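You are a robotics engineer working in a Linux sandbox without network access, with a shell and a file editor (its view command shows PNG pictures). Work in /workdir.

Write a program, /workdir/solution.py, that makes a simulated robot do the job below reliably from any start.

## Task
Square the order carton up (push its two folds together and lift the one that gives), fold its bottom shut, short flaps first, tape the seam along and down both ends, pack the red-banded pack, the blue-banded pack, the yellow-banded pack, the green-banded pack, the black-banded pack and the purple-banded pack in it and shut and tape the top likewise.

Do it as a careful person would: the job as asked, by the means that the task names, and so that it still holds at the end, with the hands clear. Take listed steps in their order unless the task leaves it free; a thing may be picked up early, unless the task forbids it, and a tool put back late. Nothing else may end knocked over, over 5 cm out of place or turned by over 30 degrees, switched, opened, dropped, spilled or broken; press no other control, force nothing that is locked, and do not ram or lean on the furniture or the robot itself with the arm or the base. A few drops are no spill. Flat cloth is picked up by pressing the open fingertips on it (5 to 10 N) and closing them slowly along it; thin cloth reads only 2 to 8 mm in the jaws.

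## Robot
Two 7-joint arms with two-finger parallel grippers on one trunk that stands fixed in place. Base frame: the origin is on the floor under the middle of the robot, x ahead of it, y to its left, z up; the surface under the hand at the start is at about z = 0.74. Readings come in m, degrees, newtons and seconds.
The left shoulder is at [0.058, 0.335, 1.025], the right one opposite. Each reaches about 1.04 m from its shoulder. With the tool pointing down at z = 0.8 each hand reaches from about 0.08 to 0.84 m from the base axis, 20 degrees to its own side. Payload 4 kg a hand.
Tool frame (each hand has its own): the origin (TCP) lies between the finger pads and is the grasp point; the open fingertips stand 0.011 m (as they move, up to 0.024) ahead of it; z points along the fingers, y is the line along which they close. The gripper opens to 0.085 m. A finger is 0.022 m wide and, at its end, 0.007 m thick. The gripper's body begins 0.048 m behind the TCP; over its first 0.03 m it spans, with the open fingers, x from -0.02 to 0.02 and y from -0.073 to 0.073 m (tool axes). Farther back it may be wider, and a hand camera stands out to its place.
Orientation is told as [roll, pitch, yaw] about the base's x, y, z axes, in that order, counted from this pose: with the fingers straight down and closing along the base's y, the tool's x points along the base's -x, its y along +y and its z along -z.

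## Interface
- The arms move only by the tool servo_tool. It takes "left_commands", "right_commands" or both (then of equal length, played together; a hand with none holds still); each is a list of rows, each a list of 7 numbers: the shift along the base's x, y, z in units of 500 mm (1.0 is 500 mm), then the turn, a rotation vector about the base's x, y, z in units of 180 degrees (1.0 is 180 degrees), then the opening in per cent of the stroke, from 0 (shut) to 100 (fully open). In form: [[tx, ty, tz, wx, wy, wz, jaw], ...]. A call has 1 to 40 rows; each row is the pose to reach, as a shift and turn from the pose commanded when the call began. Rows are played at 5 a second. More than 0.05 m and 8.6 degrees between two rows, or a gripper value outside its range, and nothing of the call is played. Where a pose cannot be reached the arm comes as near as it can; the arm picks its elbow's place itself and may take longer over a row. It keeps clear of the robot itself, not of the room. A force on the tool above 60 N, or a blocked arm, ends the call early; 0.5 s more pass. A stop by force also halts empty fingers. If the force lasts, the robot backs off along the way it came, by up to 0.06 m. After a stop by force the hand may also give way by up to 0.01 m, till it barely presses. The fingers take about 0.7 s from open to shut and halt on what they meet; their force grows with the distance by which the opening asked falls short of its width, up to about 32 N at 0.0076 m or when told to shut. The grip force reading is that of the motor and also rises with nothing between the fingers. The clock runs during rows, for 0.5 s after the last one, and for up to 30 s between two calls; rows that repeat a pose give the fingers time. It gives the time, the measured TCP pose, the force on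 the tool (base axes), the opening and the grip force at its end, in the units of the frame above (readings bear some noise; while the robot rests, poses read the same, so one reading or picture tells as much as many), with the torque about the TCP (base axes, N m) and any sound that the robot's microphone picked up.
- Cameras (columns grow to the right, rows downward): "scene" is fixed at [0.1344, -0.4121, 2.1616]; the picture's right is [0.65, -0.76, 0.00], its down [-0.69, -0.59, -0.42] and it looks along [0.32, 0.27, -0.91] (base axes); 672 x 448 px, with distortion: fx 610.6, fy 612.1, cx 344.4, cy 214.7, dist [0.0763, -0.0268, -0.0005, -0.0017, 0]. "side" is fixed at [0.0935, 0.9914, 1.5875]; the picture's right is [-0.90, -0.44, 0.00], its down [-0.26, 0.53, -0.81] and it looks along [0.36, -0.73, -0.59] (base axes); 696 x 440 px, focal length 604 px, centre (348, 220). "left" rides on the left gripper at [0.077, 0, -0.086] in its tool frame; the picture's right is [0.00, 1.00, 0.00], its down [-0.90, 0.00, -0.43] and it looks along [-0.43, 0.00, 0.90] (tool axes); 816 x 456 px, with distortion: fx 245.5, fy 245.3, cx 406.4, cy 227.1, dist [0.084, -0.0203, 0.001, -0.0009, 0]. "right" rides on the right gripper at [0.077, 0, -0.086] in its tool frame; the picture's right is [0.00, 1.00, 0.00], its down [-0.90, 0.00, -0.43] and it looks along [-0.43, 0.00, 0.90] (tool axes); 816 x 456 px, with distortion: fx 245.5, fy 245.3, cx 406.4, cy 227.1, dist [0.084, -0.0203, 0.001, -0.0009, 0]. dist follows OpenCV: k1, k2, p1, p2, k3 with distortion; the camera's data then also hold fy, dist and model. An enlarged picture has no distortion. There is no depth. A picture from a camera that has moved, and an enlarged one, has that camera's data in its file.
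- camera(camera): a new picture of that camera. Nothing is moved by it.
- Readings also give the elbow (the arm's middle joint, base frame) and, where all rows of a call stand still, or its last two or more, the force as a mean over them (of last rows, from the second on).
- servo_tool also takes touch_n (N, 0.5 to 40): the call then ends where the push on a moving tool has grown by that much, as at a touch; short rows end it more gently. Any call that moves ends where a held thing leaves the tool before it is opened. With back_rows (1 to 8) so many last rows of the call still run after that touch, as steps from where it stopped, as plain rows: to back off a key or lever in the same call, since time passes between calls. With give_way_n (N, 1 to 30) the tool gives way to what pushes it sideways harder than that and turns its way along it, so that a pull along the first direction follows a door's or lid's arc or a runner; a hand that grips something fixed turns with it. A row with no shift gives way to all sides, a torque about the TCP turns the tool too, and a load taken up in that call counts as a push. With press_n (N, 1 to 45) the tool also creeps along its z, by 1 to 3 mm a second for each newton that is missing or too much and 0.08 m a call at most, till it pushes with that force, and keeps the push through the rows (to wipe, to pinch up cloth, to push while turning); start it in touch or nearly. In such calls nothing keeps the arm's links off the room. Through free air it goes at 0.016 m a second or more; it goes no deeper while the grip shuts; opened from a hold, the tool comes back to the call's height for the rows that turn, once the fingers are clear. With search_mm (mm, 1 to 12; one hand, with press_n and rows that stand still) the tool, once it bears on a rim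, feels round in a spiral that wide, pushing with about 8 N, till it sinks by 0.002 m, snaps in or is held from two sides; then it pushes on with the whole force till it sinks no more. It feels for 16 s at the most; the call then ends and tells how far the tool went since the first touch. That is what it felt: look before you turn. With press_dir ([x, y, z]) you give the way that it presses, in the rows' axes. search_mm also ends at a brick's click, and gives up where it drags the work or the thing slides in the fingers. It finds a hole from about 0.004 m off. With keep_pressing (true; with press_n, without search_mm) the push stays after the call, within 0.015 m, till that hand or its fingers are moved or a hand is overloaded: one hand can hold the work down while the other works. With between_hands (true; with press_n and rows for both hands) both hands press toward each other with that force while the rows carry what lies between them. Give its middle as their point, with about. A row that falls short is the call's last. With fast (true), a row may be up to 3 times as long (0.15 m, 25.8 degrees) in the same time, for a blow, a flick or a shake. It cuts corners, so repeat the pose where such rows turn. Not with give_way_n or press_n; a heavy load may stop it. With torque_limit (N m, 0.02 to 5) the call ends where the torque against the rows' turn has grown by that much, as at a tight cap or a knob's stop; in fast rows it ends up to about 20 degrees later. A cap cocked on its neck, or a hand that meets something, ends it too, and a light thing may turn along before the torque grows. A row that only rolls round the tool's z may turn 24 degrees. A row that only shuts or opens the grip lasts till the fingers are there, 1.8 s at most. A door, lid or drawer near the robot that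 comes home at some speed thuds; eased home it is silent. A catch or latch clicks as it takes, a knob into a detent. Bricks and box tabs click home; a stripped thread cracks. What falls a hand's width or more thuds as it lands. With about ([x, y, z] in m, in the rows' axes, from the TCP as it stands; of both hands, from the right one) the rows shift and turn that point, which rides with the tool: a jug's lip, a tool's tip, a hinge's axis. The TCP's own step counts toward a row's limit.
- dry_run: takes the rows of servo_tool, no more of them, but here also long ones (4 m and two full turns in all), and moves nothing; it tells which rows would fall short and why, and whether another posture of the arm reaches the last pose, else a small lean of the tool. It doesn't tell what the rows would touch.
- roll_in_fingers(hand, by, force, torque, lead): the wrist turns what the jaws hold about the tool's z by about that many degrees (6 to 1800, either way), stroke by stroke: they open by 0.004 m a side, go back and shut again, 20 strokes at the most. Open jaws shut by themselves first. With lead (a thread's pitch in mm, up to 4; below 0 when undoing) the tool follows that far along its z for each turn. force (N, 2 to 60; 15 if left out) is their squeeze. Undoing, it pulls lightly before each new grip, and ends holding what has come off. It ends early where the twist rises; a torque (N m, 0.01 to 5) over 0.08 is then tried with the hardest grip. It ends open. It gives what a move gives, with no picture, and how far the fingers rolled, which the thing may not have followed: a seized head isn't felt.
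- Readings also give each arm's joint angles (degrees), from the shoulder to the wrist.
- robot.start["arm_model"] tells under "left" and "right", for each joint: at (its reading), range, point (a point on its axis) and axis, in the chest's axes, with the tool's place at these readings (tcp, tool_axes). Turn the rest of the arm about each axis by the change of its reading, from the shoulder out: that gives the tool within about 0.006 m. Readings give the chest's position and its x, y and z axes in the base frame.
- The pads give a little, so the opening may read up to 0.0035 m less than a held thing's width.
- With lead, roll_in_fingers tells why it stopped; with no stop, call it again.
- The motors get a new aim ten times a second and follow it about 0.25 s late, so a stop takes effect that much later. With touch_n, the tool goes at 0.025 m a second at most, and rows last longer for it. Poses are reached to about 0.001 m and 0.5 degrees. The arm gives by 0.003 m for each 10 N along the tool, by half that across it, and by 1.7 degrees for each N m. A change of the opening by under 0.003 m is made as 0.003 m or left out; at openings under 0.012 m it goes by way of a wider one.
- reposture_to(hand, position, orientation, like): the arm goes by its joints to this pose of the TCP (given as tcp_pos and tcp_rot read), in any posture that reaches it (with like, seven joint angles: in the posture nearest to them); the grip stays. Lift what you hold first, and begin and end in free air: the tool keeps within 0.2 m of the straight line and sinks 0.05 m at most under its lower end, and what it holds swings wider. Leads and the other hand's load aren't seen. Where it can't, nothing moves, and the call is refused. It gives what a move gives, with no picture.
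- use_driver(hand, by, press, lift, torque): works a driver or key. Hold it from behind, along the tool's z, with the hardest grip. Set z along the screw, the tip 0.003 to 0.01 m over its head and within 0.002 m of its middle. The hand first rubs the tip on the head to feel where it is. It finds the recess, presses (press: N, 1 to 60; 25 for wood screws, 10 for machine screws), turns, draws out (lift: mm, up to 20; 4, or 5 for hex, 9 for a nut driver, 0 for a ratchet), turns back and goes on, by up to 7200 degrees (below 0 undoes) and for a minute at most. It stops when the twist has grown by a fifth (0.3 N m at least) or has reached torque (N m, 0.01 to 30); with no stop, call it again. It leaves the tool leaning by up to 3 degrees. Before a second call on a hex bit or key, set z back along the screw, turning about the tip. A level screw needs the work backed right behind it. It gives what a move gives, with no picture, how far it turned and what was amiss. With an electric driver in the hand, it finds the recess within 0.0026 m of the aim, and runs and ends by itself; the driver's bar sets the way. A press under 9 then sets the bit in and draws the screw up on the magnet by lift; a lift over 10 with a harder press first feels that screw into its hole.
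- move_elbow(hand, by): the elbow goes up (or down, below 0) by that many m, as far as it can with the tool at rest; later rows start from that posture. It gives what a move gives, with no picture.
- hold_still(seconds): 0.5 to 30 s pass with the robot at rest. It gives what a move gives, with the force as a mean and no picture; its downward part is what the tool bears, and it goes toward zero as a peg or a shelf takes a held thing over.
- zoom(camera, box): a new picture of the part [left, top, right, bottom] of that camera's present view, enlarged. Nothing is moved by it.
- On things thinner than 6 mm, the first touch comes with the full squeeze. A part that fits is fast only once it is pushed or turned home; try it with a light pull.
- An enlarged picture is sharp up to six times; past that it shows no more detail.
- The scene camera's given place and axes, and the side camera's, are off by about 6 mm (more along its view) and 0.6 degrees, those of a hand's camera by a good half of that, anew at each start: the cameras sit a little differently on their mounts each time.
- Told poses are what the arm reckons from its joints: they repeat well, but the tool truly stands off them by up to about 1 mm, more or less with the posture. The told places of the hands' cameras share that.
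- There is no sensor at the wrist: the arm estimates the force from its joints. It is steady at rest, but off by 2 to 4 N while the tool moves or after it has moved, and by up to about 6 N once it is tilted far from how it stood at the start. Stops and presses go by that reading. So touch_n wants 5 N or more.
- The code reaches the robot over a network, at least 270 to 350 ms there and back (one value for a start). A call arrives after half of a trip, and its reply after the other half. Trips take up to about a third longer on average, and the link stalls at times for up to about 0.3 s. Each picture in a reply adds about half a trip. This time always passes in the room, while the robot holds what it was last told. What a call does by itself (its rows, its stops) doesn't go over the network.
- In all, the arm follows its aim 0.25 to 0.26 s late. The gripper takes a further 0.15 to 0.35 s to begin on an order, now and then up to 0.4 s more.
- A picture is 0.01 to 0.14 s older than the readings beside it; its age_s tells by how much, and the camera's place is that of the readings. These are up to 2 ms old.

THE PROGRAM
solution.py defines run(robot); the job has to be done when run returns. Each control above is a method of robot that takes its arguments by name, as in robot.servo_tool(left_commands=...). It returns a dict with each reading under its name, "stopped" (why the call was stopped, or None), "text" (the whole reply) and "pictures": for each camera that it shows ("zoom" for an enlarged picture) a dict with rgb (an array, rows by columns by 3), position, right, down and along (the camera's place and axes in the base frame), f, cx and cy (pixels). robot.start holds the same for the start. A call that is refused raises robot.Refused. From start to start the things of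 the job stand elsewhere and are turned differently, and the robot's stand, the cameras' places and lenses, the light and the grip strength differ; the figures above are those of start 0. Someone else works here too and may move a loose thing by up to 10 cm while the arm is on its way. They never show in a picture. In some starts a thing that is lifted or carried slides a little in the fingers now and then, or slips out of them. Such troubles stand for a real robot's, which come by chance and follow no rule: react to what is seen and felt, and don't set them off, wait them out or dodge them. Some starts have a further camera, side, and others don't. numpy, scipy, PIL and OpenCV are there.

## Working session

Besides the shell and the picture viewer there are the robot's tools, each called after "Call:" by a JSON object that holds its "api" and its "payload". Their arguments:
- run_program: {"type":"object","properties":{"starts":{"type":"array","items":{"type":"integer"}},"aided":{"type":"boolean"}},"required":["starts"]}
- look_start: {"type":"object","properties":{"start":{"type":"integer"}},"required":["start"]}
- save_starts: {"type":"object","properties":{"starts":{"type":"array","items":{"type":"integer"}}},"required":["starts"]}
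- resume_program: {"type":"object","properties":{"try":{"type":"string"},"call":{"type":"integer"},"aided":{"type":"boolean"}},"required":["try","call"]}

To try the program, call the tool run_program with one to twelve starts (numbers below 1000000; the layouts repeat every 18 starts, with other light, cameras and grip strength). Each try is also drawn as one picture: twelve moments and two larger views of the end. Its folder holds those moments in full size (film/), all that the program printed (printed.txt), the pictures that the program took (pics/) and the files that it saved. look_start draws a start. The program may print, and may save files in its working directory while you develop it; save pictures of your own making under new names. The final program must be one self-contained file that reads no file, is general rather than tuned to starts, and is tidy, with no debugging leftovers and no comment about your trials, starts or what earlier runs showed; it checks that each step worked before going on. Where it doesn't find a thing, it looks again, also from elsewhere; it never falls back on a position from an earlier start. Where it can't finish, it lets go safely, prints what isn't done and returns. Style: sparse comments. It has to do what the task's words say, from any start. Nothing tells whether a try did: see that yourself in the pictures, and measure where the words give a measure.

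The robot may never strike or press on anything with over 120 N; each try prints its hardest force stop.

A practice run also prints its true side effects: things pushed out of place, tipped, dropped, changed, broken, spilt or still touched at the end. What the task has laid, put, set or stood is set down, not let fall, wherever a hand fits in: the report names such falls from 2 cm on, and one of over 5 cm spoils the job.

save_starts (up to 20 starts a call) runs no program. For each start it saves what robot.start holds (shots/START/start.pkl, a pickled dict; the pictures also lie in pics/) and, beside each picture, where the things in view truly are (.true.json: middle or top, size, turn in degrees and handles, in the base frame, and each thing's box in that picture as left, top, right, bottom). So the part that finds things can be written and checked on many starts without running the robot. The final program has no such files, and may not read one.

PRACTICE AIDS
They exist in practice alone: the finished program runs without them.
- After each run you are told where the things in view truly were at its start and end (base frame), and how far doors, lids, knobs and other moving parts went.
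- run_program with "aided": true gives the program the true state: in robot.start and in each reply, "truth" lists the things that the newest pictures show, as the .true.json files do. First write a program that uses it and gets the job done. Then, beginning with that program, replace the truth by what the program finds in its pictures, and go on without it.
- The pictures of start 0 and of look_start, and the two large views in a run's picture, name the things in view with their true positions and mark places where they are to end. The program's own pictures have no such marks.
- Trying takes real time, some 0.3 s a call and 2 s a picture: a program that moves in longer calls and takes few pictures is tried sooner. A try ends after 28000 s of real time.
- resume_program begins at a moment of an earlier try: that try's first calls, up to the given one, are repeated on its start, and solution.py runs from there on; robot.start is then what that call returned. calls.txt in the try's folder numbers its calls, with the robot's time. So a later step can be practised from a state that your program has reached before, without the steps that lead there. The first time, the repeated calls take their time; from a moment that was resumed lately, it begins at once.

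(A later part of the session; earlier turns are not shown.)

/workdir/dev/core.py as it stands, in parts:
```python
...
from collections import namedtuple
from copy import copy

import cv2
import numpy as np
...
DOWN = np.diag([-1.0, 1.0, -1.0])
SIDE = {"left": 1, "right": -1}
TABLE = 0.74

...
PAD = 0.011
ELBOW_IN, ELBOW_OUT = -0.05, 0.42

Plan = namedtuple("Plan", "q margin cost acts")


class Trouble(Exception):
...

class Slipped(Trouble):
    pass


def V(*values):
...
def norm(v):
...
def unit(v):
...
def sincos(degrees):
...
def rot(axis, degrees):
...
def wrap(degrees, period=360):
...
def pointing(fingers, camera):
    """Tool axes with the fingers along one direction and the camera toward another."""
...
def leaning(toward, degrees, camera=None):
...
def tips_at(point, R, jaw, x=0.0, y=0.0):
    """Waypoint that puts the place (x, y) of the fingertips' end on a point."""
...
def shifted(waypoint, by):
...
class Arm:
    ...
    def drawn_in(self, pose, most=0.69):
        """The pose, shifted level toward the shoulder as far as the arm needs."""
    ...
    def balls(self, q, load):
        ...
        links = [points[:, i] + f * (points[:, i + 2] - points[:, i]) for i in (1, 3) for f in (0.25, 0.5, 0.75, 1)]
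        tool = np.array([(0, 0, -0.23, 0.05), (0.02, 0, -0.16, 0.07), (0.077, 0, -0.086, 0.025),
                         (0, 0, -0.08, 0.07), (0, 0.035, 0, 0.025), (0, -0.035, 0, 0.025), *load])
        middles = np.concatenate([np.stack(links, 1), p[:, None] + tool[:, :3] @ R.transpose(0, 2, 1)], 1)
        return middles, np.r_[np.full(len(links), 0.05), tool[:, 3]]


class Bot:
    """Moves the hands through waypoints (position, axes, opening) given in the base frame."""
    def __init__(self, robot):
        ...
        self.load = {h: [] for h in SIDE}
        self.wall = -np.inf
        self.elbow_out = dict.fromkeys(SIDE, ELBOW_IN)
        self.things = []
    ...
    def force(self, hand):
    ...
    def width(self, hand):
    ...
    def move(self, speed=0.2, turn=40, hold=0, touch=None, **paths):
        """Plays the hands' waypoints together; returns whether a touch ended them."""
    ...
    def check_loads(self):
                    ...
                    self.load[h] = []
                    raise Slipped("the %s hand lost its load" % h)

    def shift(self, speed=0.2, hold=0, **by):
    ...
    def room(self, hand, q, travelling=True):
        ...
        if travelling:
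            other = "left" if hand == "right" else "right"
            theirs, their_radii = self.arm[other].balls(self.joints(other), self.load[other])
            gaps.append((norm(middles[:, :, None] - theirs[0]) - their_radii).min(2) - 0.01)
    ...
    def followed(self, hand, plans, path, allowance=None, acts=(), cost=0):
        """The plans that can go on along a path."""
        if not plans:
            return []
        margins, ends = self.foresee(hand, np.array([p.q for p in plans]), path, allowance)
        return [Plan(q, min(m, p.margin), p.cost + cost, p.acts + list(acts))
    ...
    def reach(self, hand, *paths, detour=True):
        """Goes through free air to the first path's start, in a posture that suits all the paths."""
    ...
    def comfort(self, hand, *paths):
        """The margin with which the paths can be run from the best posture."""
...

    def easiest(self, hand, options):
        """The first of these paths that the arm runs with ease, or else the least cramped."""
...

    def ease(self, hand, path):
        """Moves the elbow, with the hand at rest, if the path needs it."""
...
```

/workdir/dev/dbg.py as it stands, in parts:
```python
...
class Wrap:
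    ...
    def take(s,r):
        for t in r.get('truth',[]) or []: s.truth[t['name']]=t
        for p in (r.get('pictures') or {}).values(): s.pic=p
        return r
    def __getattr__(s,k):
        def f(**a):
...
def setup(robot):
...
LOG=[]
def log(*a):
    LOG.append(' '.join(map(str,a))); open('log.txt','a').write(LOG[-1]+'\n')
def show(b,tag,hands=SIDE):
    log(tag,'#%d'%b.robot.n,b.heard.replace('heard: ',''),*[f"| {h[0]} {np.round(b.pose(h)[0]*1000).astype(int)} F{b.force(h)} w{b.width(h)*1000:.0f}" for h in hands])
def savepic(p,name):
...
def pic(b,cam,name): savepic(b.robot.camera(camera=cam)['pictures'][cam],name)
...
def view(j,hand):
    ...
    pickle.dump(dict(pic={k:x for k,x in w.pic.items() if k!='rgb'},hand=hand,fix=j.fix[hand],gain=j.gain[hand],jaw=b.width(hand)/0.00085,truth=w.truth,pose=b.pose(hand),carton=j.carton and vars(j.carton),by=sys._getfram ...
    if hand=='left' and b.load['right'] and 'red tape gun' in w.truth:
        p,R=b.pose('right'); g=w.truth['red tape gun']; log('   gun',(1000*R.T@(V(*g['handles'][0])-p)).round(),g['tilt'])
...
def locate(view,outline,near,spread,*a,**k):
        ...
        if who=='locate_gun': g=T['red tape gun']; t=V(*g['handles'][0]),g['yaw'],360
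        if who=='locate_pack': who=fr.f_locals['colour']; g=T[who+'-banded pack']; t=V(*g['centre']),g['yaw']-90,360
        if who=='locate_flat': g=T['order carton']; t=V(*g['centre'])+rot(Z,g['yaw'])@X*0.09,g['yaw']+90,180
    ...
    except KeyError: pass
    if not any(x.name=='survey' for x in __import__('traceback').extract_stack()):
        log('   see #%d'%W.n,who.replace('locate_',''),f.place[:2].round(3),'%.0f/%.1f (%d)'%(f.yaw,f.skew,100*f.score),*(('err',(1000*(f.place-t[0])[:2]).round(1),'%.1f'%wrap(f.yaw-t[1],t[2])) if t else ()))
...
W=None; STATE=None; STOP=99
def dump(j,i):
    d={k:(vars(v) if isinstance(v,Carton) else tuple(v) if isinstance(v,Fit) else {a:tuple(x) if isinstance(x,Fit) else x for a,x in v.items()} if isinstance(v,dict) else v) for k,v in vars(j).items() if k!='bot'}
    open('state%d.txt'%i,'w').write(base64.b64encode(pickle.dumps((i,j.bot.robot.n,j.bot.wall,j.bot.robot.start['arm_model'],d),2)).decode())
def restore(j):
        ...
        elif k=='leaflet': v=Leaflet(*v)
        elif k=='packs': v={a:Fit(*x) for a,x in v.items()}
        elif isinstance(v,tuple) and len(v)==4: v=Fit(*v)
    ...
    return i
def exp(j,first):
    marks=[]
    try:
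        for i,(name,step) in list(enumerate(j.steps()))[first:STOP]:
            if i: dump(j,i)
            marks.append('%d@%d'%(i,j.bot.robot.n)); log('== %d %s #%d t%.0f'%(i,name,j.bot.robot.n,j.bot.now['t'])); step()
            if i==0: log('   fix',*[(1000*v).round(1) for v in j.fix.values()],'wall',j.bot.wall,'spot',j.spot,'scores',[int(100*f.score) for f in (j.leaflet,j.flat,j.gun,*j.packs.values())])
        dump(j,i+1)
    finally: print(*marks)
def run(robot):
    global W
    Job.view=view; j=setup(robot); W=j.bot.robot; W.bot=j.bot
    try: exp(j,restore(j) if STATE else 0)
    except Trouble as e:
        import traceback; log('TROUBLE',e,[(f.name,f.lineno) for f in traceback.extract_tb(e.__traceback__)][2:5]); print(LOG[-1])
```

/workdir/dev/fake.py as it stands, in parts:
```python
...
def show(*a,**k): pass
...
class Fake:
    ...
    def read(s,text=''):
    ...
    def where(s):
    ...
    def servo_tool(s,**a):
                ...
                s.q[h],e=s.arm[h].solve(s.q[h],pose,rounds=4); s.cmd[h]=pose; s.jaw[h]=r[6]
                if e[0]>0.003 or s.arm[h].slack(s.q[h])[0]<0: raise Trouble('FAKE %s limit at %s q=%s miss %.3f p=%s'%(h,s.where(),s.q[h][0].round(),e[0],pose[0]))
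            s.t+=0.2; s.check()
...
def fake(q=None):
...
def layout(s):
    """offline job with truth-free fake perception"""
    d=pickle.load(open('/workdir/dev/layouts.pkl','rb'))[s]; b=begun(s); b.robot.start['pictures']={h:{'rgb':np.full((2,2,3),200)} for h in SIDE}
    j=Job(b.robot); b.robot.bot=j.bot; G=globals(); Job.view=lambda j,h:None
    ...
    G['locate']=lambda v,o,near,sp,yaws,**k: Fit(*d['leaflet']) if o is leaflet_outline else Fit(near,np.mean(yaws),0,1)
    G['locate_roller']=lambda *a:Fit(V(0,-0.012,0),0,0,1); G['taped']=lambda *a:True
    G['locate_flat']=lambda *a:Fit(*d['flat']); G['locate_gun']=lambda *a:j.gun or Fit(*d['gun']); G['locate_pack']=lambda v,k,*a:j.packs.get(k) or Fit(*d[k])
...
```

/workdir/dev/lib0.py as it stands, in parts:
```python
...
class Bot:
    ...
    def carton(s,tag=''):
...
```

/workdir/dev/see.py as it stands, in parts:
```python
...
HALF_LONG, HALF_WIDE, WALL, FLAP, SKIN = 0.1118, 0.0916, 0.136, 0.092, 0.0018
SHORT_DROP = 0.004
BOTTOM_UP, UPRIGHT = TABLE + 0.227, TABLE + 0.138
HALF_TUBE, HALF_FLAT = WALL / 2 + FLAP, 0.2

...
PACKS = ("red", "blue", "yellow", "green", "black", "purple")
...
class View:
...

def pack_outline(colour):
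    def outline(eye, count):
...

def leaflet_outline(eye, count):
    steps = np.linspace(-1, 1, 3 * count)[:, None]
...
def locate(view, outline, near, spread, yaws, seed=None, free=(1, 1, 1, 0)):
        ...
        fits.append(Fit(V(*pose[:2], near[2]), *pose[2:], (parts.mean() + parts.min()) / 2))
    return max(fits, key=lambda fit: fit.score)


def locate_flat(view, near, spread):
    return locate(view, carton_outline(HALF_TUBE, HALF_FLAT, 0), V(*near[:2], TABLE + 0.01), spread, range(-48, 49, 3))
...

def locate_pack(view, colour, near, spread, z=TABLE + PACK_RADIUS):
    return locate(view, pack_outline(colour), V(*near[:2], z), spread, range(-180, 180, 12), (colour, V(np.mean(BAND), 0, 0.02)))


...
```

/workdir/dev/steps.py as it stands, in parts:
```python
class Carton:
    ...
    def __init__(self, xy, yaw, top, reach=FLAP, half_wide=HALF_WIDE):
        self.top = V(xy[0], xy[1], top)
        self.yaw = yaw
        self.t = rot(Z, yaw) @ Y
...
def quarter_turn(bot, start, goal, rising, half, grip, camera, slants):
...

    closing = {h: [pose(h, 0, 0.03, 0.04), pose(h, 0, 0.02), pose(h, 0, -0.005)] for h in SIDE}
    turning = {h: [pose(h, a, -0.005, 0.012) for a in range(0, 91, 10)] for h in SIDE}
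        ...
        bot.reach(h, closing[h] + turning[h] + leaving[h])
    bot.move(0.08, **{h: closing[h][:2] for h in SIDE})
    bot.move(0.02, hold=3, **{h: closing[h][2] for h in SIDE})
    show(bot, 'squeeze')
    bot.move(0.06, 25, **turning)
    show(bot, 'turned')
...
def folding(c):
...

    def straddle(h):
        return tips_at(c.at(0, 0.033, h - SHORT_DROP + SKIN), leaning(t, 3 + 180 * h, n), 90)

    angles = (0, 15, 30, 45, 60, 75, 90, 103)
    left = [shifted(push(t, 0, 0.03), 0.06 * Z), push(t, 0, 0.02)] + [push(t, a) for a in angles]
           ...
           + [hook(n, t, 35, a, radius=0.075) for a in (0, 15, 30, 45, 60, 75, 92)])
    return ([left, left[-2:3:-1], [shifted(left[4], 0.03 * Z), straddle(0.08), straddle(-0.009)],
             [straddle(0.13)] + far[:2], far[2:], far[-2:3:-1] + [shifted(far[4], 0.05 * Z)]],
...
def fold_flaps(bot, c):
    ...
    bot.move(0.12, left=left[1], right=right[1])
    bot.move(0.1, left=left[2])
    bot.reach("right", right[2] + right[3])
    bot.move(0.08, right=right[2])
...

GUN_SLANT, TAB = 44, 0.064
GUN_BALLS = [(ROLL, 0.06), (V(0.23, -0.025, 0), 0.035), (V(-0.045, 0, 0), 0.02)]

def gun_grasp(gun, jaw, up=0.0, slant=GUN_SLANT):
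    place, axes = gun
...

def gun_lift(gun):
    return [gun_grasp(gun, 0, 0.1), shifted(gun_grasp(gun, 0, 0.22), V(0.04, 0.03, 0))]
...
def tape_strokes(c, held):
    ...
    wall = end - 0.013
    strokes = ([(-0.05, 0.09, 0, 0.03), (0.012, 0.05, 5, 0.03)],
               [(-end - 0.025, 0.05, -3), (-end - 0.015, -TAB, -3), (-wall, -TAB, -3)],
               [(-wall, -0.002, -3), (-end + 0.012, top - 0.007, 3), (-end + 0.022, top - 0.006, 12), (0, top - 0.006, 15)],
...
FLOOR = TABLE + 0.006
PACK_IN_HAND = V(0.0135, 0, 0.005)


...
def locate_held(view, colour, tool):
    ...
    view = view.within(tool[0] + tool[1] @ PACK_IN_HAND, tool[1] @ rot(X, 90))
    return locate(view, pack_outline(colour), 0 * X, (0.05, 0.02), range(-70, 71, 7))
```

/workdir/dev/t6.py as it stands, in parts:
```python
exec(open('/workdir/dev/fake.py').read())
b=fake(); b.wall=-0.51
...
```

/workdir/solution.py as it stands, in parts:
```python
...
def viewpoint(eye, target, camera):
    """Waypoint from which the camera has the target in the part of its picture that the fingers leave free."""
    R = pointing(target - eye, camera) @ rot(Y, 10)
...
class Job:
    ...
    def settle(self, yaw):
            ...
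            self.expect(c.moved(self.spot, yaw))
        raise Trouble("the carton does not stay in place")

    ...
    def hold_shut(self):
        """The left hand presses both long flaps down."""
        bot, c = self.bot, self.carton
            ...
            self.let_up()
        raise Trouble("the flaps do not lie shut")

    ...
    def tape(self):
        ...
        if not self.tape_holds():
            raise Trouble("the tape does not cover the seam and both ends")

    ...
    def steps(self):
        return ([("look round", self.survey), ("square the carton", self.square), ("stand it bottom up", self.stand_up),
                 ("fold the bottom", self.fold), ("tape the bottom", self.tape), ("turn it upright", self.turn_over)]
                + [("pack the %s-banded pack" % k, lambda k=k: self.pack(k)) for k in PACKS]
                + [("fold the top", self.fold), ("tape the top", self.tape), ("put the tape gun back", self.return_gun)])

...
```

View /workdir/pics/m.png

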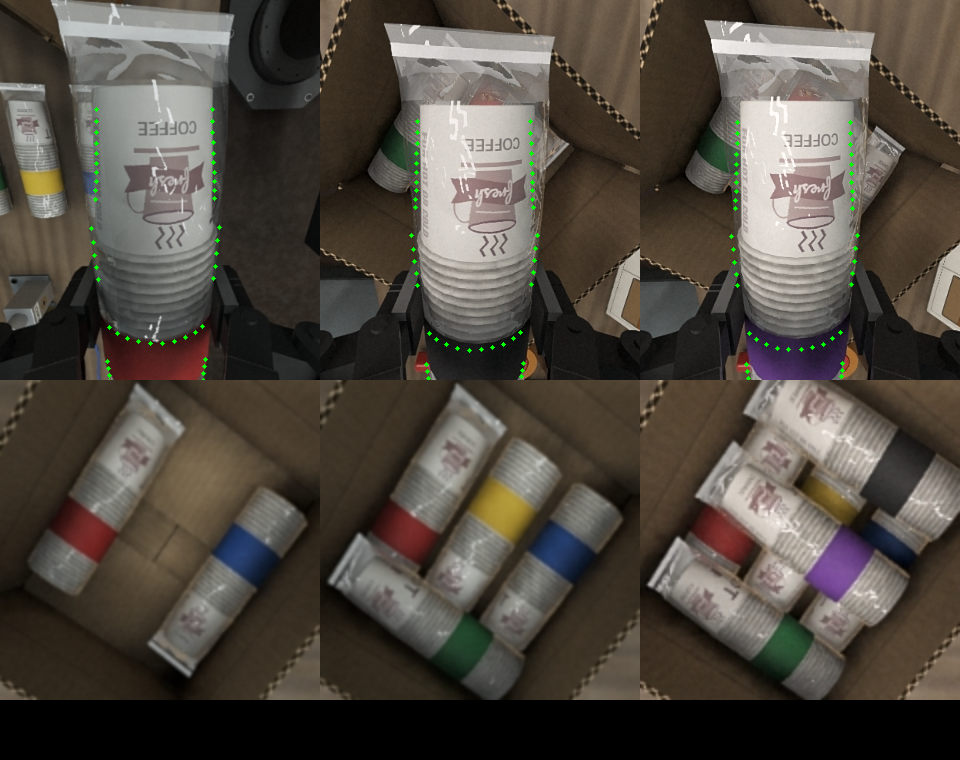

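```bash
cd /workdir && cp dev/job.py dev/job_v1.py && cp dev/steps.py dev/steps_v1.py && python3 - <<'E'
s=open('dev/core.py').read()
s=s.replace("from copy import copy\n","from contextlib import suppress\nfrom copy import copy\n")
s=s.replace('''class Slipped(Trouble):
    pass
''','''def require(condition, complaint):
    if not condition:
        raise Trouble(complaint)
''')
s=s.replace('raise Slipped(','raise Trouble(')
s=s.replace('''SIDE = {"left": 1, "right": -1}
''','''SIDE, OTHER = {"left": 1, "right": -1}, {"left": "right", "right": "left"}
''')
s=s.replace('''            other = "left" if hand == "right" else "right"
''','''            other = OTHER[hand]
''')
s=s.replace('''ELBOW_IN, ELBOW_OUT = -0.05, 0.42
''','''ELBOW_IN, ELBOW_OUT = -0.05, 0.42
HAND_BALLS = V((0, 0, -0.23, 0.05), (0.02, 0, -0.16, 0.07), (0.077, 0, -0.086, 0.025),
               (0, 0, -0.08, 0.07), (0, 0.035, 0, 0.025), (0, -0.035, 0, 0.025))
''')
s=s.replace('''        tool = np.array([(0, 0, -0.23, 0.05), (0.02, 0, -0.16, 0.07), (0.077, 0, -0.086, 0.025),
                         (0, 0, -0.08, 0.07), (0, 0.035, 0, 0.025), (0, -0.035, 0, 0.025), *load])
''','''        tool = V(*HAND_BALLS, *load)
''')
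old=s[s.index('    def easiest(self'):s.index('    def ease(self')]
s=s.replace(old,'''    def clearance(self, path):
        """Millimetres between the hand and the things on the table."""
        middles = np.array([p + HAND_BALLS[:, :3] @ R.T for p, R, _ in path])
        return 1000 * min([(thing.distance(middles) - HAND_BALLS[:, 3]).min() for thing in self.things], default=1)

    def easiest(self, hand, options):
        """The first of these paths that the arm runs with ease, or else the least cramped."""
        margins = []
        for path in options:
            clearance = self.clearance(path)
            margins.append(min(clearance, self.comfort(hand, path)) if clearance > 0 else clearance)
            if margins[-1] > 15:
                break
        require(max(margins) > 0, "the %s hand has no room" % hand)
        return options[np.argmax(margins)]

    def park(self, hand):
        place = V(0.42, 0.34 * SIDE[hand], 1.06)
        if norm(self.aim[hand][0] - place) > 0.005:
            self.reach(hand, (place, pointing(-Z, X), 100), detour=False)

    def rise(self, hand, height):
        p, R, jaw = self.aim[hand]
        jaw = jaw if self.load[hand] else max(jaw, 40)
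        self.grip(hand, jaw)
        self.move(0.1, **{hand: self.arm[hand].drawn_in((V(*p[:2], max(p[2] + 0.02, height)), R, jaw), 0.72)})

    def pick(self, hand, grasp, widths, load):
        """Goes down to a grasp with open jaws, which then have to shut to within the widths."""
        self.move(0.1, **{hand: shifted(grasp, 0.045 * unit(self.aim[hand][0] - grasp[0]))})
        require(not self.move(0.025, touch=15, **{hand: grasp}), "something is in the %s hand's way" % hand)
        self.grip(hand, 0)
        if not widths[0] < self.width(hand) < widths[1]:
            self.grip(hand, grasp[2])
            raise Trouble("the %s hand missed its grasp" % hand)
        self.load[hand] = load

    def lay_back(self, hand):
        *way, rest, away = self.way_back[hand]
        self.reach(hand, way + [rest])
        self.move(0.1, **{hand: way + [shifted(rest, 0.025 * Z)]})
        self.move(0.025, touch=15, **{hand: rest})
        self.load[hand] = []
        self.grip(hand, away[2])
        self.move(0.15, **{hand: away})

''')
s=s.replace('''        self.wall = -np.inf
''','''        self.way_back = {}
        self.wall = -np.inf
''')
s=s.replace('''        if not plans:
            raise Trouble("the %s arm cannot go on" % hand)
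''','''        require(plans, "the %s arm cannot go on" % hand)
''')
open('dev/core.py','w').write(s)

s=open('dev/see.py').read()
old=s[s.index('def pack_outline'):s.index('def leaflet_outline')]
s=s.replace(old,'''def pack_outline(colour, held=False):
    def outline(eye, count):
        up = unit(eye * V(0, 1, 1))[:, None]
        side, steps = np.cross(up, X), np.linspace(-1, 1, count)[:, None]
        s, c = sincos(45 * steps)
        arc = c * up + s * side
        band = [(colour, PACK_RADIUS * arc + BAND[0] * X, -X), (colour, PACK_RADIUS * arc + BAND[1] * X, X)]
        cup = [("white", (0.045 + 0.015 * steps) * X + (0.0205 - 0.002 * steps) * out, out) for out in (side, -side)]
        if held:
            return [("tone", *edge[1:]) for edge in cup] + [band[1], ("tone", 0.0177 * arc + 0.0668 * X, X)]
        ribs = np.where(steps < 0, -0.056 + 0.024 * steps, -0.01 + 0.028 * steps) * X
        return 2 * band + cup + [("white", ribs + PACK_RADIUS * out, out) for out in (side, -side)]
    return outline


''')
s=s.replace('''def locate_flat(''','''def best_of(fits):
    return max(fits, key=lambda fit: fit.score)


def same_pose(a, b, shift=0.015, turn=10):
    return norm((a.place - b.place)[:2]) < shift and abs(wrap(a.yaw - b.yaw)) < turn


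def locate_flat(''').replace("    return max(fits, key=lambda fit: fit.score)\n\n\ndef best_of","    return best_of(fits)\n\n\ndef best_of")
s=s.replace('''def locate_pack(view, colour, near, spread, z=TABLE + PACK_RADIUS):
    return locate(view, pack_outline(colour), V(*near[:2], z), spread, range(-180, 180, 12), (colour, V(np.mean(BAND), 0, 0.02)))
''','''def locate_pack(colour, view, near, spread):
    return locate(view, pack_outline(colour), V(*near[:2], TABLE + PACK_RADIUS), spread, range(-180, 180, 12),
                  (colour, V(np.mean(BAND), 0, 0.02)))


FINDERS = {"flat carton": locate_flat, "tape gun": locate_gun, **{k + " pack": partial(locate_pack, k) for k in PACKS}}
''')
open('dev/see.py','w').write(s)
s=open('dev/core.py').read().replace("from copy import copy\n","from copy import copy\nfrom functools import partial\n"); open('dev/core.py','w').write(s)

s=open('dev/steps.py').read()
s=s.replace("        self.top = V(xy[0], xy[1], top)\n","        self.top = self.place = V(xy[0], xy[1], top)\n")
s=s.replace('''    def straddle(h):
        return tips_at(c.at(0, 0.033, h - SHORT_DROP + SKIN), leaning(t, 3 + 180 * h, n), 90)
''','''    def straddle(h):
        jaw = np.interp(h, (0.015, 0.035, 0.05), (70, 82, 100))
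        return tips_at(c.at(0.005 * (h > 0.055), 0.033, h - SHORT_DROP + SKIN), leaning(t, 3 + 180 * h, n), jaw)
''')
s=s.replace("[shifted(left[4], 0.03 * Z), straddle(0.08), straddle(-0.009)],","[shifted(left[4], 0.03 * Z), *map(straddle, (0.085, 0.06, 0.048, 0.035, 0.015, -0.009))],")
s=s.replace('''    bot.move(0.1, left=left[2])
''','''    bot.move(0.12, left=left[2][:2])
    bot.move(0.04, left=left[2][2:])
    show(bot, 'straddle', view='left')
''')
s=s.replace('''    bot.move(0.08, **{h: closing[h][:2] for h in SIDE})
    bot.move(0.02, hold=3, **{h: closing[h][2] for h in SIDE})
    show(bot, 'squeeze')
''','''    show(bot, 'pre', view='left')
    show(bot, 'pre', view='right')
    bot.move(0.08, hold=2, **{h: closing[h][:2] for h in SIDE})
    loose = squeeze()
    bot.move(0.02, hold=3, **{h: closing[h][2] for h in SIDE})
    show(bot, 'squeeze %.1f' % (squeeze() - loose))
    if squeeze() - loose < 3:
        bot.move(0.05, **{h: closing[h][1::-1] for h in SIDE})
        raise Trouble("the hands do not hold the carton")
''')
s=s.replace('''    closing = {h: [pose(h, 0, 0.03''','''    def squeeze():
        return (bot.force("left") - bot.force("right")) @ hinge * np.sign(hinge[1]) / 2

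    closing = {h: [pose(h, 0, 0.03''')
old=s[s.index('def gun_grasp'):s.index('def gun_lift')]
s=s.replace(old,'''def gun_grasp(gun, jaw, up=0.0, slant=GUN_SLANT, camera=-X):
    axes = rot(Z, gun.yaw)
    return gun.place + axes @ GUN_GRIP + up * Z, axes @ leaning(-X, slant, camera), jaw


''')
s=s.replace("[(-0.05, 0.09, 0, 0.03), (0.012, 0.05, 5, 0.03)]","[(-0.05, 0.09, 0, 0.03), (0, 0.038, 15, 0.03)]")
s=s.replace("[(-end - 0.025, 0.05, -3), (-end - 0.015","[(-end - 0.025, 0.04, -3), (-end - 0.015")
s=s.replace("locate(view, pack_outline(colour), 0 * X, (0.05, 0.02), range(-70, 71, 7))","locate(view, pack_outline(colour, True), 0 * X, (0.03, 0.01), range(-30, 31, 6))")
s+='''

def band_inside(c, view, slot):
    """Where a pack's band shows in the carton, or None."""
    points = grid(V(*c.top[:2], FLOOR + (1.8 + 2 * (slot // 3)) * PACK_RADIUS), c.t, c.n, (HALF_LONG, HALF_WIDE), 0.002)
    band = cv2.erode(np.uint8(view.sample(PACKS[slot], points) > 0.5), np.ones((7, 7))) > 0
    return points[band].mean(0) if band.any() else None
'''
open('dev/steps.py','w').write(s)
E
cat > dev/job.py <<'E'


def viewpoint(eye, target, camera):
    """Waypoint from which the camera has the target in the part of its picture that the fingers leave free."""
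    R = pointing(target - eye, camera) @ rot(Y, 10)
    return eye - R @ EYE, R, 100


class Job:
    def __init__(self, robot):
        self.bot = Bot(robot)
        self.faults = Trouble, robot.Refused
        self.gain = {h: white_gain(robot.start["pictures"][h]) for h in SIDE}
        self.fix = {h: np.zeros(6) for h in SIDE}
        self.table = self.spot = self.leaflet = self.carton = self.gun_home = None
        self.seen = {}

    def view(self, hand):
        picture = self.bot.robot.camera(camera=hand)["pictures"][hand]
        return View(picture, self.fix[hand], self.gain[hand]).without_fingers(self.bot.width(hand) / 0.00085)

    def look(self, hand, target, distance=0.26, cameras=(X,)):
        back = unit((self.bot.arm[hand].points[1] - target) * V(1, 1, 0))
        options = [[viewpoint(target + far * unit(Z + slope * back), target, camera)]
                   for far in (distance, distance + 0.2) for slope in (0, 0.25, 0.5, 0.9) for camera in cameras]
        self.bot.reach(hand, self.bot.easiest(hand, options))
        return self.view(hand)

    def expect(self, carton):
        self.carton, self.bot.things = carton, [thing for thing in (self.leaflet, carton) if thing]
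        return carton

    def survey(self):
        """Finds the table's edges, how the hands' cameras sit, and the things on the table."""
        bot = self.bot
        views = [(h, self.view(h)) for h in SIDE]
        front, right = table_edges([v for _, v in views])
        bot.wall = right + 0.025
        self.table = V(front + 0.22, right + 0.62, TABLE)
        for h, side in SIDE.items():
            for eye, target, camera in ((V(0.52, 0.38, 1.14), V(0.6, 0.2, TABLE), Y), (V(0.62, 0.28, 1.18), V(0.7, 0.3, TABLE), X),
                                        (V(0.52, 0.14, 1.1), V(0.56, 0.18, TABLE), X - 0.5 * Y)):
                bot.reach(h, viewpoint(*(V(1, side, 1) * v for v in (eye, target, camera))))
                views.append((h, self.view(h)))
            bot.park(h)
        self.fix = mount_errors(views)
        self.seen = {name: best_of(find(v, self.table, 0.16 if find is locate_flat else (0.35, 0.65)) for _, v in views)
                     for name, find in FINDERS.items()}
        self.leaflet = Leaflet(*best_of(locate(v, leaflet_outline, self.table + 0.22 * X, (0.1, 0.2), range(-24, 25, 4))
                                        for _, v in views))
        self.expect(None)
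        x = np.clip(0.585, front + 0.12, self.leaflet.place[0] - 0.19)
        self.spot = V(x, np.interp(x, (0.54, 0.585), (0.08, 0.03)), TABLE)

    def hand_for(self, place):
        """The hand on that side; the other one makes way."""
        hand = "left" if place[1] > self.spot[1] else "right"
        self.bot.park(OTHER[hand])
        return hand

    def search(self, name):
        """Looks all over the table for a thing."""
        fits = [self.seen[name]._replace(score=0)]
        targets = [V(x, y, TABLE) for x in (0.45, 0.72) for y in (-0.42, -0.2, 0.25, 0.48)]
        for target in sorted(targets, key=lambda p: norm(p - fits[0].place)):
            with suppress(*self.faults):
                fits.append(FINDERS[name](self.look(self.hand_for(target), target, 0.42), target, 0.3))
            if fits[-1].score > 0.55:
                break
        self.seen[name] = best_of(fits)

    def find(self, name):
        """A close look at a thing where it was last seen, and else wherever it lies."""
        for _ in range(3):
            last = self.seen[name]
            axis = rot(Z, last.yaw) @ X
            target = last.place + (0.07 * axis if name == "tape gun" else 0)
            view = self.look(self.hand_for(last.place), target, 0.4 if name == "flat carton" else 0.25, (axis, X))
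            fit = FINDERS[name](view, last.place, 0.2)
            if fit.score < 0.45:
                self.search(name)
                require(self.seen[name].score > 0.3, "the %s is not in sight" % name)
                continue
            self.seen[name] = fit
            if norm(fit.place - last.place) < 0.05:
                return fit
        raise Trouble("the %s cannot be made out" % name)

    def confirm(self, name, hand):
        fit = FINDERS[name](self.view(hand), self.seen[name].place, 0.12)
        require(fit.score > 0.25 and same_pose(fit, self.seen[name]), "the %s has moved" % name)

    def find_carton(self, hand="right"):
        """Returns the view in which it was found."""
        c = self.carton
        for h, distance in ((hand, 0.26), (hand, 0.33), (OTHER[hand], 0.3)):
            self.bot.park(OTHER[h])
            view = self.look(h, c.at(h=c.reach), distance)
            fit = c.locate(view)
            if fit.score > 0.45:
                self.expect(c.moved(fit.place, fit.yaw))
                return view
        raise Trouble("the carton does not stand as it should")

    def square(self):
        bot = self.bot
        tube = Carton(self.spot - 0.02 * Y, 0, TABLE + 2 * HALF_WIDE + SKIN, 0, HALF_TUBE - SKIN)
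        flat = self.seen["flat carton"]
        if flat.score < 0.45 or self.carton:
            self.expect(None)
            flat = self.find("flat carton")
        for _ in range(4):
            ways = squaring(flat, tube)
            for h in SIDE:
                bot.reach(h, sum(ways[h], []))
            fits = [locate_flat(self.view(h), flat.place, 0.12) for h in SIDE]
            before, flat = flat, Fit(*(np.mean(v, 0) for v in zip(*fits))) if same_pose(*fits) else best_of(fits)
            self.seen["flat carton"] = flat
            require(flat.score > 0.45, "the flat carton is not under the hands")
            if same_pose(flat, before, 0.02):
                break
        ways = squaring(flat, tube)
        bot.move(0.1, **{h: ways[h][0] + ways[h][1] for h in SIDE})
        self.confirm("flat carton", "left")
        for stage, speed in ((2, 0.04), (3, 0.025), (4, 0.06)):
            bot.move(speed, hold=2, **{h: ways[h][stage] for h in SIDE})
            show(bot, 'sq')
        self.expect(tube)
        for stage, speed, hold in zip(ways["right"][-4:], (0.05, 0.05, 0.015, 0.15), (35, 3, 3, 0)):
            bot.move(speed, hold=hold, right=stage)
            show(bot, 'sq')
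        self.find_carton()

    def turn(self, goal, rising, half, grip, camera, slants, offset=0.0):
        """A quarter turn of the carton; rising and camera are given along its t, n and z."""
        self.find_carton()
        c = self.carton
        axes = V(c.t, c.n, Z)
        quarter_turn(self.bot, c.moved(c.at(offset), c.yaw), goal, rising @ axes, half, grip, camera @ axes, slants)
        self.expect(goal)
        try:
            self.find_carton("left" if goal.reach else "right")
        except Trouble:
            self.carton = c
            raise

    def stand_up(self):
        self.turn(Carton(self.spot, 10, BOTTOM_UP), -Y, (HALF_TUBE, HALF_LONG + SKIN, HALF_WIDE + SKIN),
                  (0.03, 0.03), Z, dict.fromkeys(SIDE, (38, -30)), 0.005)

    def tip_on_end(self):
        self.turn(Carton(self.spot, 85, TABLE + 2 * HALF_LONG + SKIN, 0), X, (HALF_LONG + SKIN, HALF_WIDE + SKIN, HALF_TALL),
                  (0.04, 0.06), -X, {"left": (-38, -38), "right": (35, -35)})

    def stand_upright(self):
        self.turn(Carton(self.spot, 85, UPRIGHT), X, (HALF_TALL, HALF_WIDE + SKIN, HALF_LONG + SKIN),
                  (-0.005, 0.055), -X, {"left": (-35, -38), "right": (-15, -38)})

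    def line_up(self):
        """Brings the open carton to where both arms reach it well."""
        yaw = 48 if self.carton.top[2] > UPRIGHT else np.interp(self.spot[0], (0.54, 0.585), (64, 57))
        for _ in range(3):
            self.find_carton("left")
            c = self.carton
            goal = c.moved(self.spot, yaw)
            if same_pose(c, goal, 0.02, 6):
                return
            slide_by_flap(self.bot, c, goal)
            self.expect(goal)
        raise Trouble("the carton does not stay in place")

    def fold(self):
        c = self.carton
        fold_flaps(self.bot, c)
        self.expect(Carton(c.top, c.yaw, c.top[2], SPRUNG))

    def hold_shut(self):
        """The left hand presses both long flaps down."""
        bot, c = self.bot, self.carton
        bot.elbow_out["left"] = ELBOW_OUT
        try:
            bot.reach("left", [astride(c, 0.1), astride(c, -0.012), astride(c, 0.03), beside(c, 0.03), beside(c, -0.012)])
        finally:
            bot.elbow_out["left"] = ELBOW_IN
        for _ in range(3):
            show(bot, 'over', view='left')
            bot.move(0.08, hold=2, left=[astride(c, 0.1), astride(c, 0.015), astride(c, -0.012)])
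            show(bot, 'astride')
            fit = locate(self.view("left"), lid_outline, c.at(h=SKIN), 0.05, c.yaw + np.arange(-12, 13, 4))
            require(fit.score > 0.25, "the flaps do not lie shut")
            before, c = c, self.expect(c.moved(fit.place, fit.yaw))
            if fit.score > 0.5 and same_pose(c, before, 0.011):
                return
            self.let_up(0.1)
        raise Trouble("the flaps do not lie shut")

    def let_up(self, by):
        p, R, _ = self.bot.aim["left"]
        self.bot.move(0.12, left=[(p + 0.008 * Z, R, 100), (p + by * Z, R, 100)])

    def drag_gun(self, goal):
        bot, gun = self.bot, self.seen["tape gun"]
        way = (gun, 60, 0.12), (gun, 60, 0), (goal, 0, 0.002), (goal, 60, 0.12)
        path = bot.easiest("right", [[gun_grasp(*w, slant, camera) for w in way] for slant in (10, -10) for camera in (X, -X)])
        bot.reach("right", path)
        self.confirm("tape gun", "right")
        bot.pick("right", path[1], HANDLE_WIDTHS, [])
        self.gun_home = self.gun_home or gun
        bot.move(0.06, 20, right=path[2])
        bot.grip("right", 60)
        bot.move(right=path[3])
        self.seen["tape gun"] = goal
        return self.find("tape gun")

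    def take_gun(self, gun, stand):
        bot = self.bot
        bot.reach("right", [gun_grasp(gun, 60, 0.12), gun_grasp(gun, 60)] + gun_lift(gun))
        self.confirm("tape gun", "right")
        place, axes = gun_in_hand()
        bot.pick("right", gun_grasp(gun, 60), HANDLE_WIDTHS, [(*(place + axes @ middle), radius) for middle, radius in GUN_BALLS])
        bot.way_back["right"] = gun_lift(stand)[::-1] + [gun_grasp(stand, 0), gun_grasp(stand, 60, 0.12)]
        self.gun_home, self.seen["tape gun"] = self.gun_home or gun, stand
        bot.move(0.12, right=gun_lift(gun))

    def run_tape(self):
        bot, c = self.bot, self.carton
        sight, onto, first, second, off = tape_strokes(c, gun_in_hand())
        bot.reach("right", sight + onto + first, first[-1:] + second + off)
        bot.move(0.08, hold=3, right=sight)
        free = bot.force("right")[2]
        roller = locate_roller(self.view("left"), bot.pose("right"))
        require(roller.score > 0.35 and abs(roller.yaw) < 12, "the tape gun has shifted in the fingers")
        sight, onto, first, second, off = tape_strokes(c, gun_in_hand(roller.place[0], roller.yaw))
        bot.move(0.1, right=onto[:2])
        bot.move(0.02, hold=2, right=onto[2])
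        show(bot, 'stick')
        bot.move(0.05, 25, hold=3, right=first[:-1])
        show(bot, 'top %.1f' % (bot.force("right")[2] - free))
        lack = np.clip((TAPE_PRESS - bot.force("right")[2] + free) / 1700, -0.003, 0.005)
        sight, onto, first, second, off = tape_strokes(c, gun_in_hand(roller.place[0] - lack, roller.yaw))
        bot.move(0.05, 25, hold=2, right=first[-2:])
        show(bot, 'mid %.1f' % (bot.force("right")[2] - free), view='left')
        bot.ease("right", second + off)
        self.let_up(0.04)
        bot.move(0.12, left=beside(c, 0.03))
        bot.move(0.05, left=beside(c, -0.012))
        bot.move(0.045, 25, hold=1, right=second[:-2])
        show(bot, 'second')
        bot.move(0.03, hold=1, right=second[-2])
        bot.move(0.04, hold=1, right=second[-1])
        show(bot, 'far')
        bot.move(0.08, right=off)
        show(bot, 'off')
        bot.shift(0.1, left=0.08 * Z)

    def tape_holds(self):
        bot, c, views = self.bot, self.carton, []
        for h, side in SIDE.items():
            edge = c.at(side * HALF_LONG)
            options = [[viewpoint(edge + 0.22 * unit(side * c.t + up * Z - aside * c.n), edge, camera)]
                       for aside in (0.3, 1) for up in (1.2, 2) for camera in (-side * c.t, side * c.t, c.n)]
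            bot.reach(h, bot.easiest(h, options))
            views.append(self.view(h))
        return taped(c, views)

    def tape(self):
        bot, gun = self.bot, self.find("tape gun")
        home = self.gun_home or gun
        stand = home._replace(place=V(max(home.place[0], 0.505), *home.place[1:]))
        taking = [gun_grasp(gun, 60, 0.12), gun_grasp(gun, 60)]
        if gun.place[0] < 0.495 or min(bot.clearance(taking), bot.comfort("right", taking + gun_lift(gun))) < 3:
            gun = self.drag_gun(stand)
        self.hold_shut()
        c = self.carton
        try:
            self.expect(Carton(c.top, c.yaw, c.top[2], 0))
            self.take_gun(gun, stand)
            self.run_tape()
            bot.lay_back("right")
            require(self.tape_holds(), "the tape does not cover the seam and both ends")
        except self.faults:
            self.expect(c)
            raise

    def fetch(self, hand, name):
        """Moves a pack that cannot be taken from above to a free place nearby."""
        bot, fit = self.bot, self.seen[name]
        axis = rot(Z, fit.yaw) @ X
        places = grid(V(self.spot[0] + 0.04, 0.33 * SIDE[hand], fit.place[2]), X, Y, (0.06, 0.1), 0.02).reshape(-1, 3)
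        body = places[:, None] + V(-0.07, 0, 0.07)[:, None] * axis
        others = np.array([f.place + x * rot(Z, f.yaw)[:, 0] for k, f in self.seen.items() if k not in (name, "flat carton")
                           for x in ((-0.04, 0.05, 0.13, 0.22) if k == "tape gun" else (-0.07, 0, 0.07))])
        gaps = np.minimum(norm(body[:, :, None] - others).min(2), self.carton.distance(body)).min(1)
        goal = places[np.argmax(np.minimum(gaps, 0.1) - 0.05 * norm(places - fit.place))]
        options = []
        for lean in (10, 20, 30, 38):
            for toward in (-X, unit((fit.place - self.carton.top) * V(1, 1, 0))):
                for camera in (axis, -axis):
                    R = leaning(toward, lean, camera)
                    grip = -0.02 * axis - (0.004 + 0.022 * abs(R[2, 1])) * R[:, 2]
                    options.append([(fit.place + grip - 0.08 * R[:, 2], R, 82), (fit.place + grip, R, 82),
                                    (fit.place + grip - 0.07 * R[:, 2], R, 0), (goal + grip + 0.06 * Z, R, 0),
                                    (goal + grip, R, 0), (goal + grip - 0.08 * R[:, 2], R, 82)])
        path = bot.easiest(hand, options)
        bot.reach(hand, path)
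        self.confirm(name, hand)
        bot.pick(hand, path[1], PACK_WIDTHS, PACK_BALLS)
        bot.way_back[hand] = path[3:]
        bot.move(0.12, **{hand: path[2:4]})
        self.seen[name] = fit._replace(place=goal)
        bot.lay_back(hand)

    def take_pack(self, slot):
        """Returns the hand that holds the pack, and which way round it is to lie."""
        bot, c, name = self.bot, self.carton, PACKS[slot] + " pack"
        for _ in range(3):
            fit = self.find(name)
            hand, axis = self.hand_for(fit.place), rot(Z, fit.yaw) @ X
            grasp = [pack_grasp(fit.place, axis, jaw, up=up) for jaw, up in ((82, 0.08), (82, 0), (0, 0.07), (0, 0.27))]
            grasp[-1] = bot.arm[hand].drawn_in(grasp[-1])
            if bot.clearance(grasp[:3]) > -15 and bot.comfort(hand, grasp) > 10:
                break
            self.fetch(hand, name)
        sign = max((1, -1), key=lambda s: bot.comfort(hand, grasp, sum(stowing(c, slot, s)[:2], [])))
        bot.reach(hand, grasp, sum(stowing(c, slot, sign)[:2], []))
        self.confirm(name, hand)
        bot.pick(hand, grasp[1], PACK_WIDTHS, PACK_BALLS)
        bot.way_back[hand] = [grasp[3], grasp[2], pack_grasp(fit.place, axis, 0), grasp[0]]
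        bot.move(0.15, **{hand: grasp[2:]})
        return hand, sign

    def pack(self, slot):
        bot, colour = self.bot, PACKS[slot]
        hand, sign = self.take_pack(slot)
        lower, leave, out = stowing(self.carton, slot, sign)
        bot.reach(hand, lower + leave)
        view = self.view(hand)
        held = locate_held(view, colour, bot.pose(hand))
        fit = self.carton.locate(view)
        bot.move(0.08, **{hand: lower[:-1]})
        bot.move(0.025, touch=20, **{hand: lower[-1]})
        show(bot, 'down', [hand])
        bot.load[hand] = []
        bot.grip(hand, leave[0][2])
        bot.move(0.06, **{hand: leave[1:3]})
        if leave[3:]:
            bot.move(0.04, **{hand: leave[3:5]})
        bot.move(0.12, **{hand: leave[5:] + [out]})
        view = self.find_carton(hand)
        require(band_inside(self.carton, view, slot) is not None, "the %s pack is not in the carton" % colour)
        del self.seen[colour + " pack"]

    def return_gun(self):
        if self.gun_home and not same_pose(self.find("tape gun"), self.gun_home, 0.025, 12):
            require(same_pose(self.drag_gun(self.gun_home), self.gun_home, 0.03, 15), "the tape gun is not in its place")
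        for h in SIDE:
            self.bot.park(h)

    def withdraw(self):
        """Raises the hands, lays back what they hold and parks them."""
        bot, c = self.bot, self.carton
        height = c.top[2] + c.reach + 0.05 if c else TABLE + 0.2
        hands = sorted(SIDE, key=lambda h: not bot.load[h])
        for h in hands:
            with suppress(*self.faults):
                bot.rise(h, height + max([ball[2] for ball in bot.load[h]], default=0) * 1.5)
        for h in hands:
            for _ in range(2):
                with suppress(*self.faults):
                    if bot.load[h]:
                        bot.lay_back(h)
            with suppress(*self.faults):
                if not bot.load[h]:
                    bot.park(h)

    def attempt(self, step):
        for _ in range(5):
            try:
                step()
                return True
            except self.faults as trouble:
                print(trouble)
                show(self.bot, trouble)
                self.withdraw()
            if any(self.bot.load.values()):
                break
        return False

    def steps(self):
        return [("look over the table", self.survey), ("square the carton", self.square), ("stand it bottom up", self.stand_up),
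                ("line it up", self.line_up), ("fold the bottom", self.fold), ("tape the bottom", self.tape),
                ("tip it on its end", self.tip_on_end), ("stand it upright", self.stand_upright), ("line it up", self.line_up),
                *(("pack the %s-banded pack" % colour, partial(self.pack, slot)) for slot, colour in enumerate(PACKS)),
                ("line it up", self.line_up), ("fold the top", self.fold), ("tape the top", self.tape),
                ("put the tape gun back", self.return_gun)]


def run(robot):
    job = Job(robot)
    steps = job.steps()
    while steps and job.attempt(steps[0][1]):
        steps.pop(0)
    if len(steps) > 1 and job.attempt(job.return_gun):
        steps.pop()
    print("Not done: " + "; ".join(name for name, _ in steps) if steps else "Done.")
E
python3 - <<'E'
s=open('/workdir/dev/see.py').read()
s=s.replace("HALF_TUBE, HALF_FLAT = WALL / 2 + FLAP, 0.2","HALF_TUBE, HALF_FLAT, HALF_TALL = WALL / 2 + FLAP, 0.2, 0.1144").replace("SHORT_DROP = 0.004","SHORT_DROP, SPRUNG = 0.004, 0.07")
open('/workdir/dev/see.py','w').write(s)
s=open('/workdir/dev/steps.py').read()
s=s.replace("GUN_SLANT, TAB = 44, 0.064","GUN_SLANT, HANDLE_WIDTHS, TAB, TAPE_PRESS = 44, (0.016, 0.028), 0.064, 10")
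s=s.replace("PACK_IN_HAND = V(0.0135, 0, 0.005)\n","PACK_IN_HAND, PACK_WIDTHS = V(0.0135, 0, 0.005), (0.04, 0.058)\nPACK_BALLS = [(*(PACK_IN_HAND + x * X), 0.03) for x in (-0.06, 0, 0.06)]\n")
open('/workdir/dev/steps.py','w').write(s)
s=open('/workdir/dev/dbg.py').read()
s=s.replace('''def show(b,tag,hands=SIDE):
''','''def show(b,tag,hands=SIDE,view=None):
    if isinstance(tag,Exception):
        import traceback; log('TROUBLE',str(tag)[:200],' '.join('%s:%d'%(f.name,f.lineno) for f in traceback.extract_tb(tag.__traceback__)[1:5])); tag='at'; pic(b,'scene','t%03d'%(b.robot.n+1))
    if view: J.view(view)
''')
s=s.replace('''        for t in r.get('truth',[]) or []: s.truth[t['name']]=t
''','''        for t in r.get('truth',[]) or []:
            k=t['name']; o=s.truth.get(k); s.truth[k]=t
            if o and ('pack' in k or 'gun' in k or k=='order carton') and norm(V(*o['centre'])-t['centre'])>0.012 and (t['centre'][2]<0.9 or k=='order carton'): log('    moved #%d'%(s.n+1),k[:8],t['centre'],t.get('yaw'),t.get('tilt'))
''')
s=s.replace("    if not any(x.name=='survey' for x in","    if not any(x.name in('survey',) for x in")
s=s.replace("who=fr.f_locals['colour']; g=","who=fr.f_locals['colour']; g=")
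s=s.replace("for k,v in vars(j).items() if k!='bot'}","for k,v in vars(j).items() if k not in('bot','faults')}").replace("elif k=='packs':","elif k=='seen':")
old=s[s.index('def exp(j,first)'):]
s=s.replace(old,'''def exp(j,first):
    marks=[]
    try:
        for i,(name,step) in list(enumerate(j.steps()))[first:STOP]:
            if i: dump(j,i)
            marks.append('%d@%d'%(i,j.bot.robot.n)); log('== %d %s #%d t%.0f'%(i,name,j.bot.robot.n,j.bot.now['t']))
            if not j.attempt(step): log('GAVE UP'); _print('GAVE UP',name); return
            if i==0: log('   wall %.3f'%j.bot.wall,'spot',j.spot[:2],'scores',*[int(100*f.score) for f in (j.leaflet,*j.seen.values())])
        dump(j,i+1); log('END')
    finally: _print(marks[-1],'troubles',sum(l.startswith('TROUBLE') for l in LOG))
_print=print
def run(robot):
    global W,J,print
    print=lambda *a:None
    Job.view=view; J=j=setup(robot); W=j.bot.robot; W.bot=j.bot
    exp(j,restore(j) if STATE else 0)
''')
open('/workdir/dev/dbg.py','w').write(s)
s=open('/workdir/dev/fake.py').read()
old=s[s.index("    G['locate_roller']"):]
s=s.replace(old,'''    G['locate_roller']=lambda *a:Fit(V(0.004,0,0),-3,0,1); G['taped']=lambda *a:True; G['locate_held']=lambda *a:Fit(0*X,0,0,1); G['band_inside']=lambda *a:X
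    G['locate_flat']=FINDERS['flat carton']=lambda *a:Fit(*d['flat'])._replace(score=1)
    for k,n in [('gun','tape gun')]+[(k,k+' pack') for k in PACKS]: FINDERS[n]=lambda *a,k=k,n=n:j.seen.get(n) or Fit(*d[k])._replace(score=1)
    G['HANDLE_WIDTHS']=G['PACK_WIDTHS']=(0,1)
    def require(c,m):
        if not c and 'do not hold' not in m: raise Trouble(m)
    G['require']=require
    return j
''')
open('/workdir/dev/fake.py','w').write(s)
E
cat > dev/t7.py <<'E'
exec(open('/workdir/dev/sh.py').read())
k=-1
for f in sorted(glob.glob('runs/053_start0/v*.pkl')):
    n=int(f[-7:-4]); v=vload('053',n); by=v.d['by']
    if 'find_pack' in by: k+=1
    if by.startswith('pack'):
        f=locate_held(v,PACKS[k],v.d['pose']); p,R=v.d['pose']; t=v.T[PACKS[k]+'-banded pack']; g=v.c.locate(v)
        print(n,'held',PACKS[k],(1000*f.place[:2]).round(),'%.0f %.2f'%(f.yaw,f.score),(1000*(R.T@(V(*t['centre'])-p)-PACK_IN_HAND)).round(),'rim',(1000*(g.place-v.c.top)[:2]).round(),'%.2f'%g.score)
    if 'find_carton' in by and k>=0:
        b=band_inside(v.c,v,k); print(n,'in',None if b is None else (1000*(b-v.c.top)@np.c_[v.c.t,v.c.n]).round())
E
python3 dev/t7.py; time ./off 0 1
```

```text
Traceback (most recent call last):
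  File "/workdir/dev/t7.py", line 1, in <module>
    exec(open('/workdir/dev/sh.py').read())
    ~~~~^^^^^^^^^^^^^^^^^^^^^^^^^^^^^^^^^^^
  File "<string>", line 1, in <module>
  File "/workdir/dev/core.py", line 22, in <module>
    HAND_BALLS = V((0, 0, -0.23, 0.05), (0.02, 0, -0.16, 0.07), (0.077, 0, -0.086, 0.025),
                 ^
NameError: name 'V' is not defined
Traceback (most recent call last):
  File "/workdir/dev/offall.py", line 1, in <module>
    exec(open('/workdir/dev/fake.py').read())
    ~~~~^^^^^^^^^^^^^^^^^^^^^^^^^^^^^^^^^^^^^
  File "<string>", line 2, in <module>
  File "/workdir/dev/core.py", line 22, in <module>
    HAND_BALLS = V((0, 0, -0.23, 0.05), (0.02, 0, -0.16, 0.07), (0.077, 0, -0.086, 0.025),
                 ^
NameError: name 'V' is not defined
Traceback (most recent call last):
  File "/workdir/dev/offall.py", line 1, in <module>
    exec(open('/workdir/dev/fake.py').read())
    ~~~~^^^^^^^^^^^^^^^^^^^^^^^^^^^^^^^^^^^^^
  File "<string>", line 2, in <module>
  File "/workdir/dev/core.py", line 22, in <module>
    HAND_BALLS = V((0, 0, -0.23, 0.05), (0.02, 0, -0.16, 0.07), (0.077, 0, -0.086, 0.025),
                 ^
NameError: name 'V' is not defined

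real	0m0.346s
user	0m0.590s
sys	0m0.066s
```

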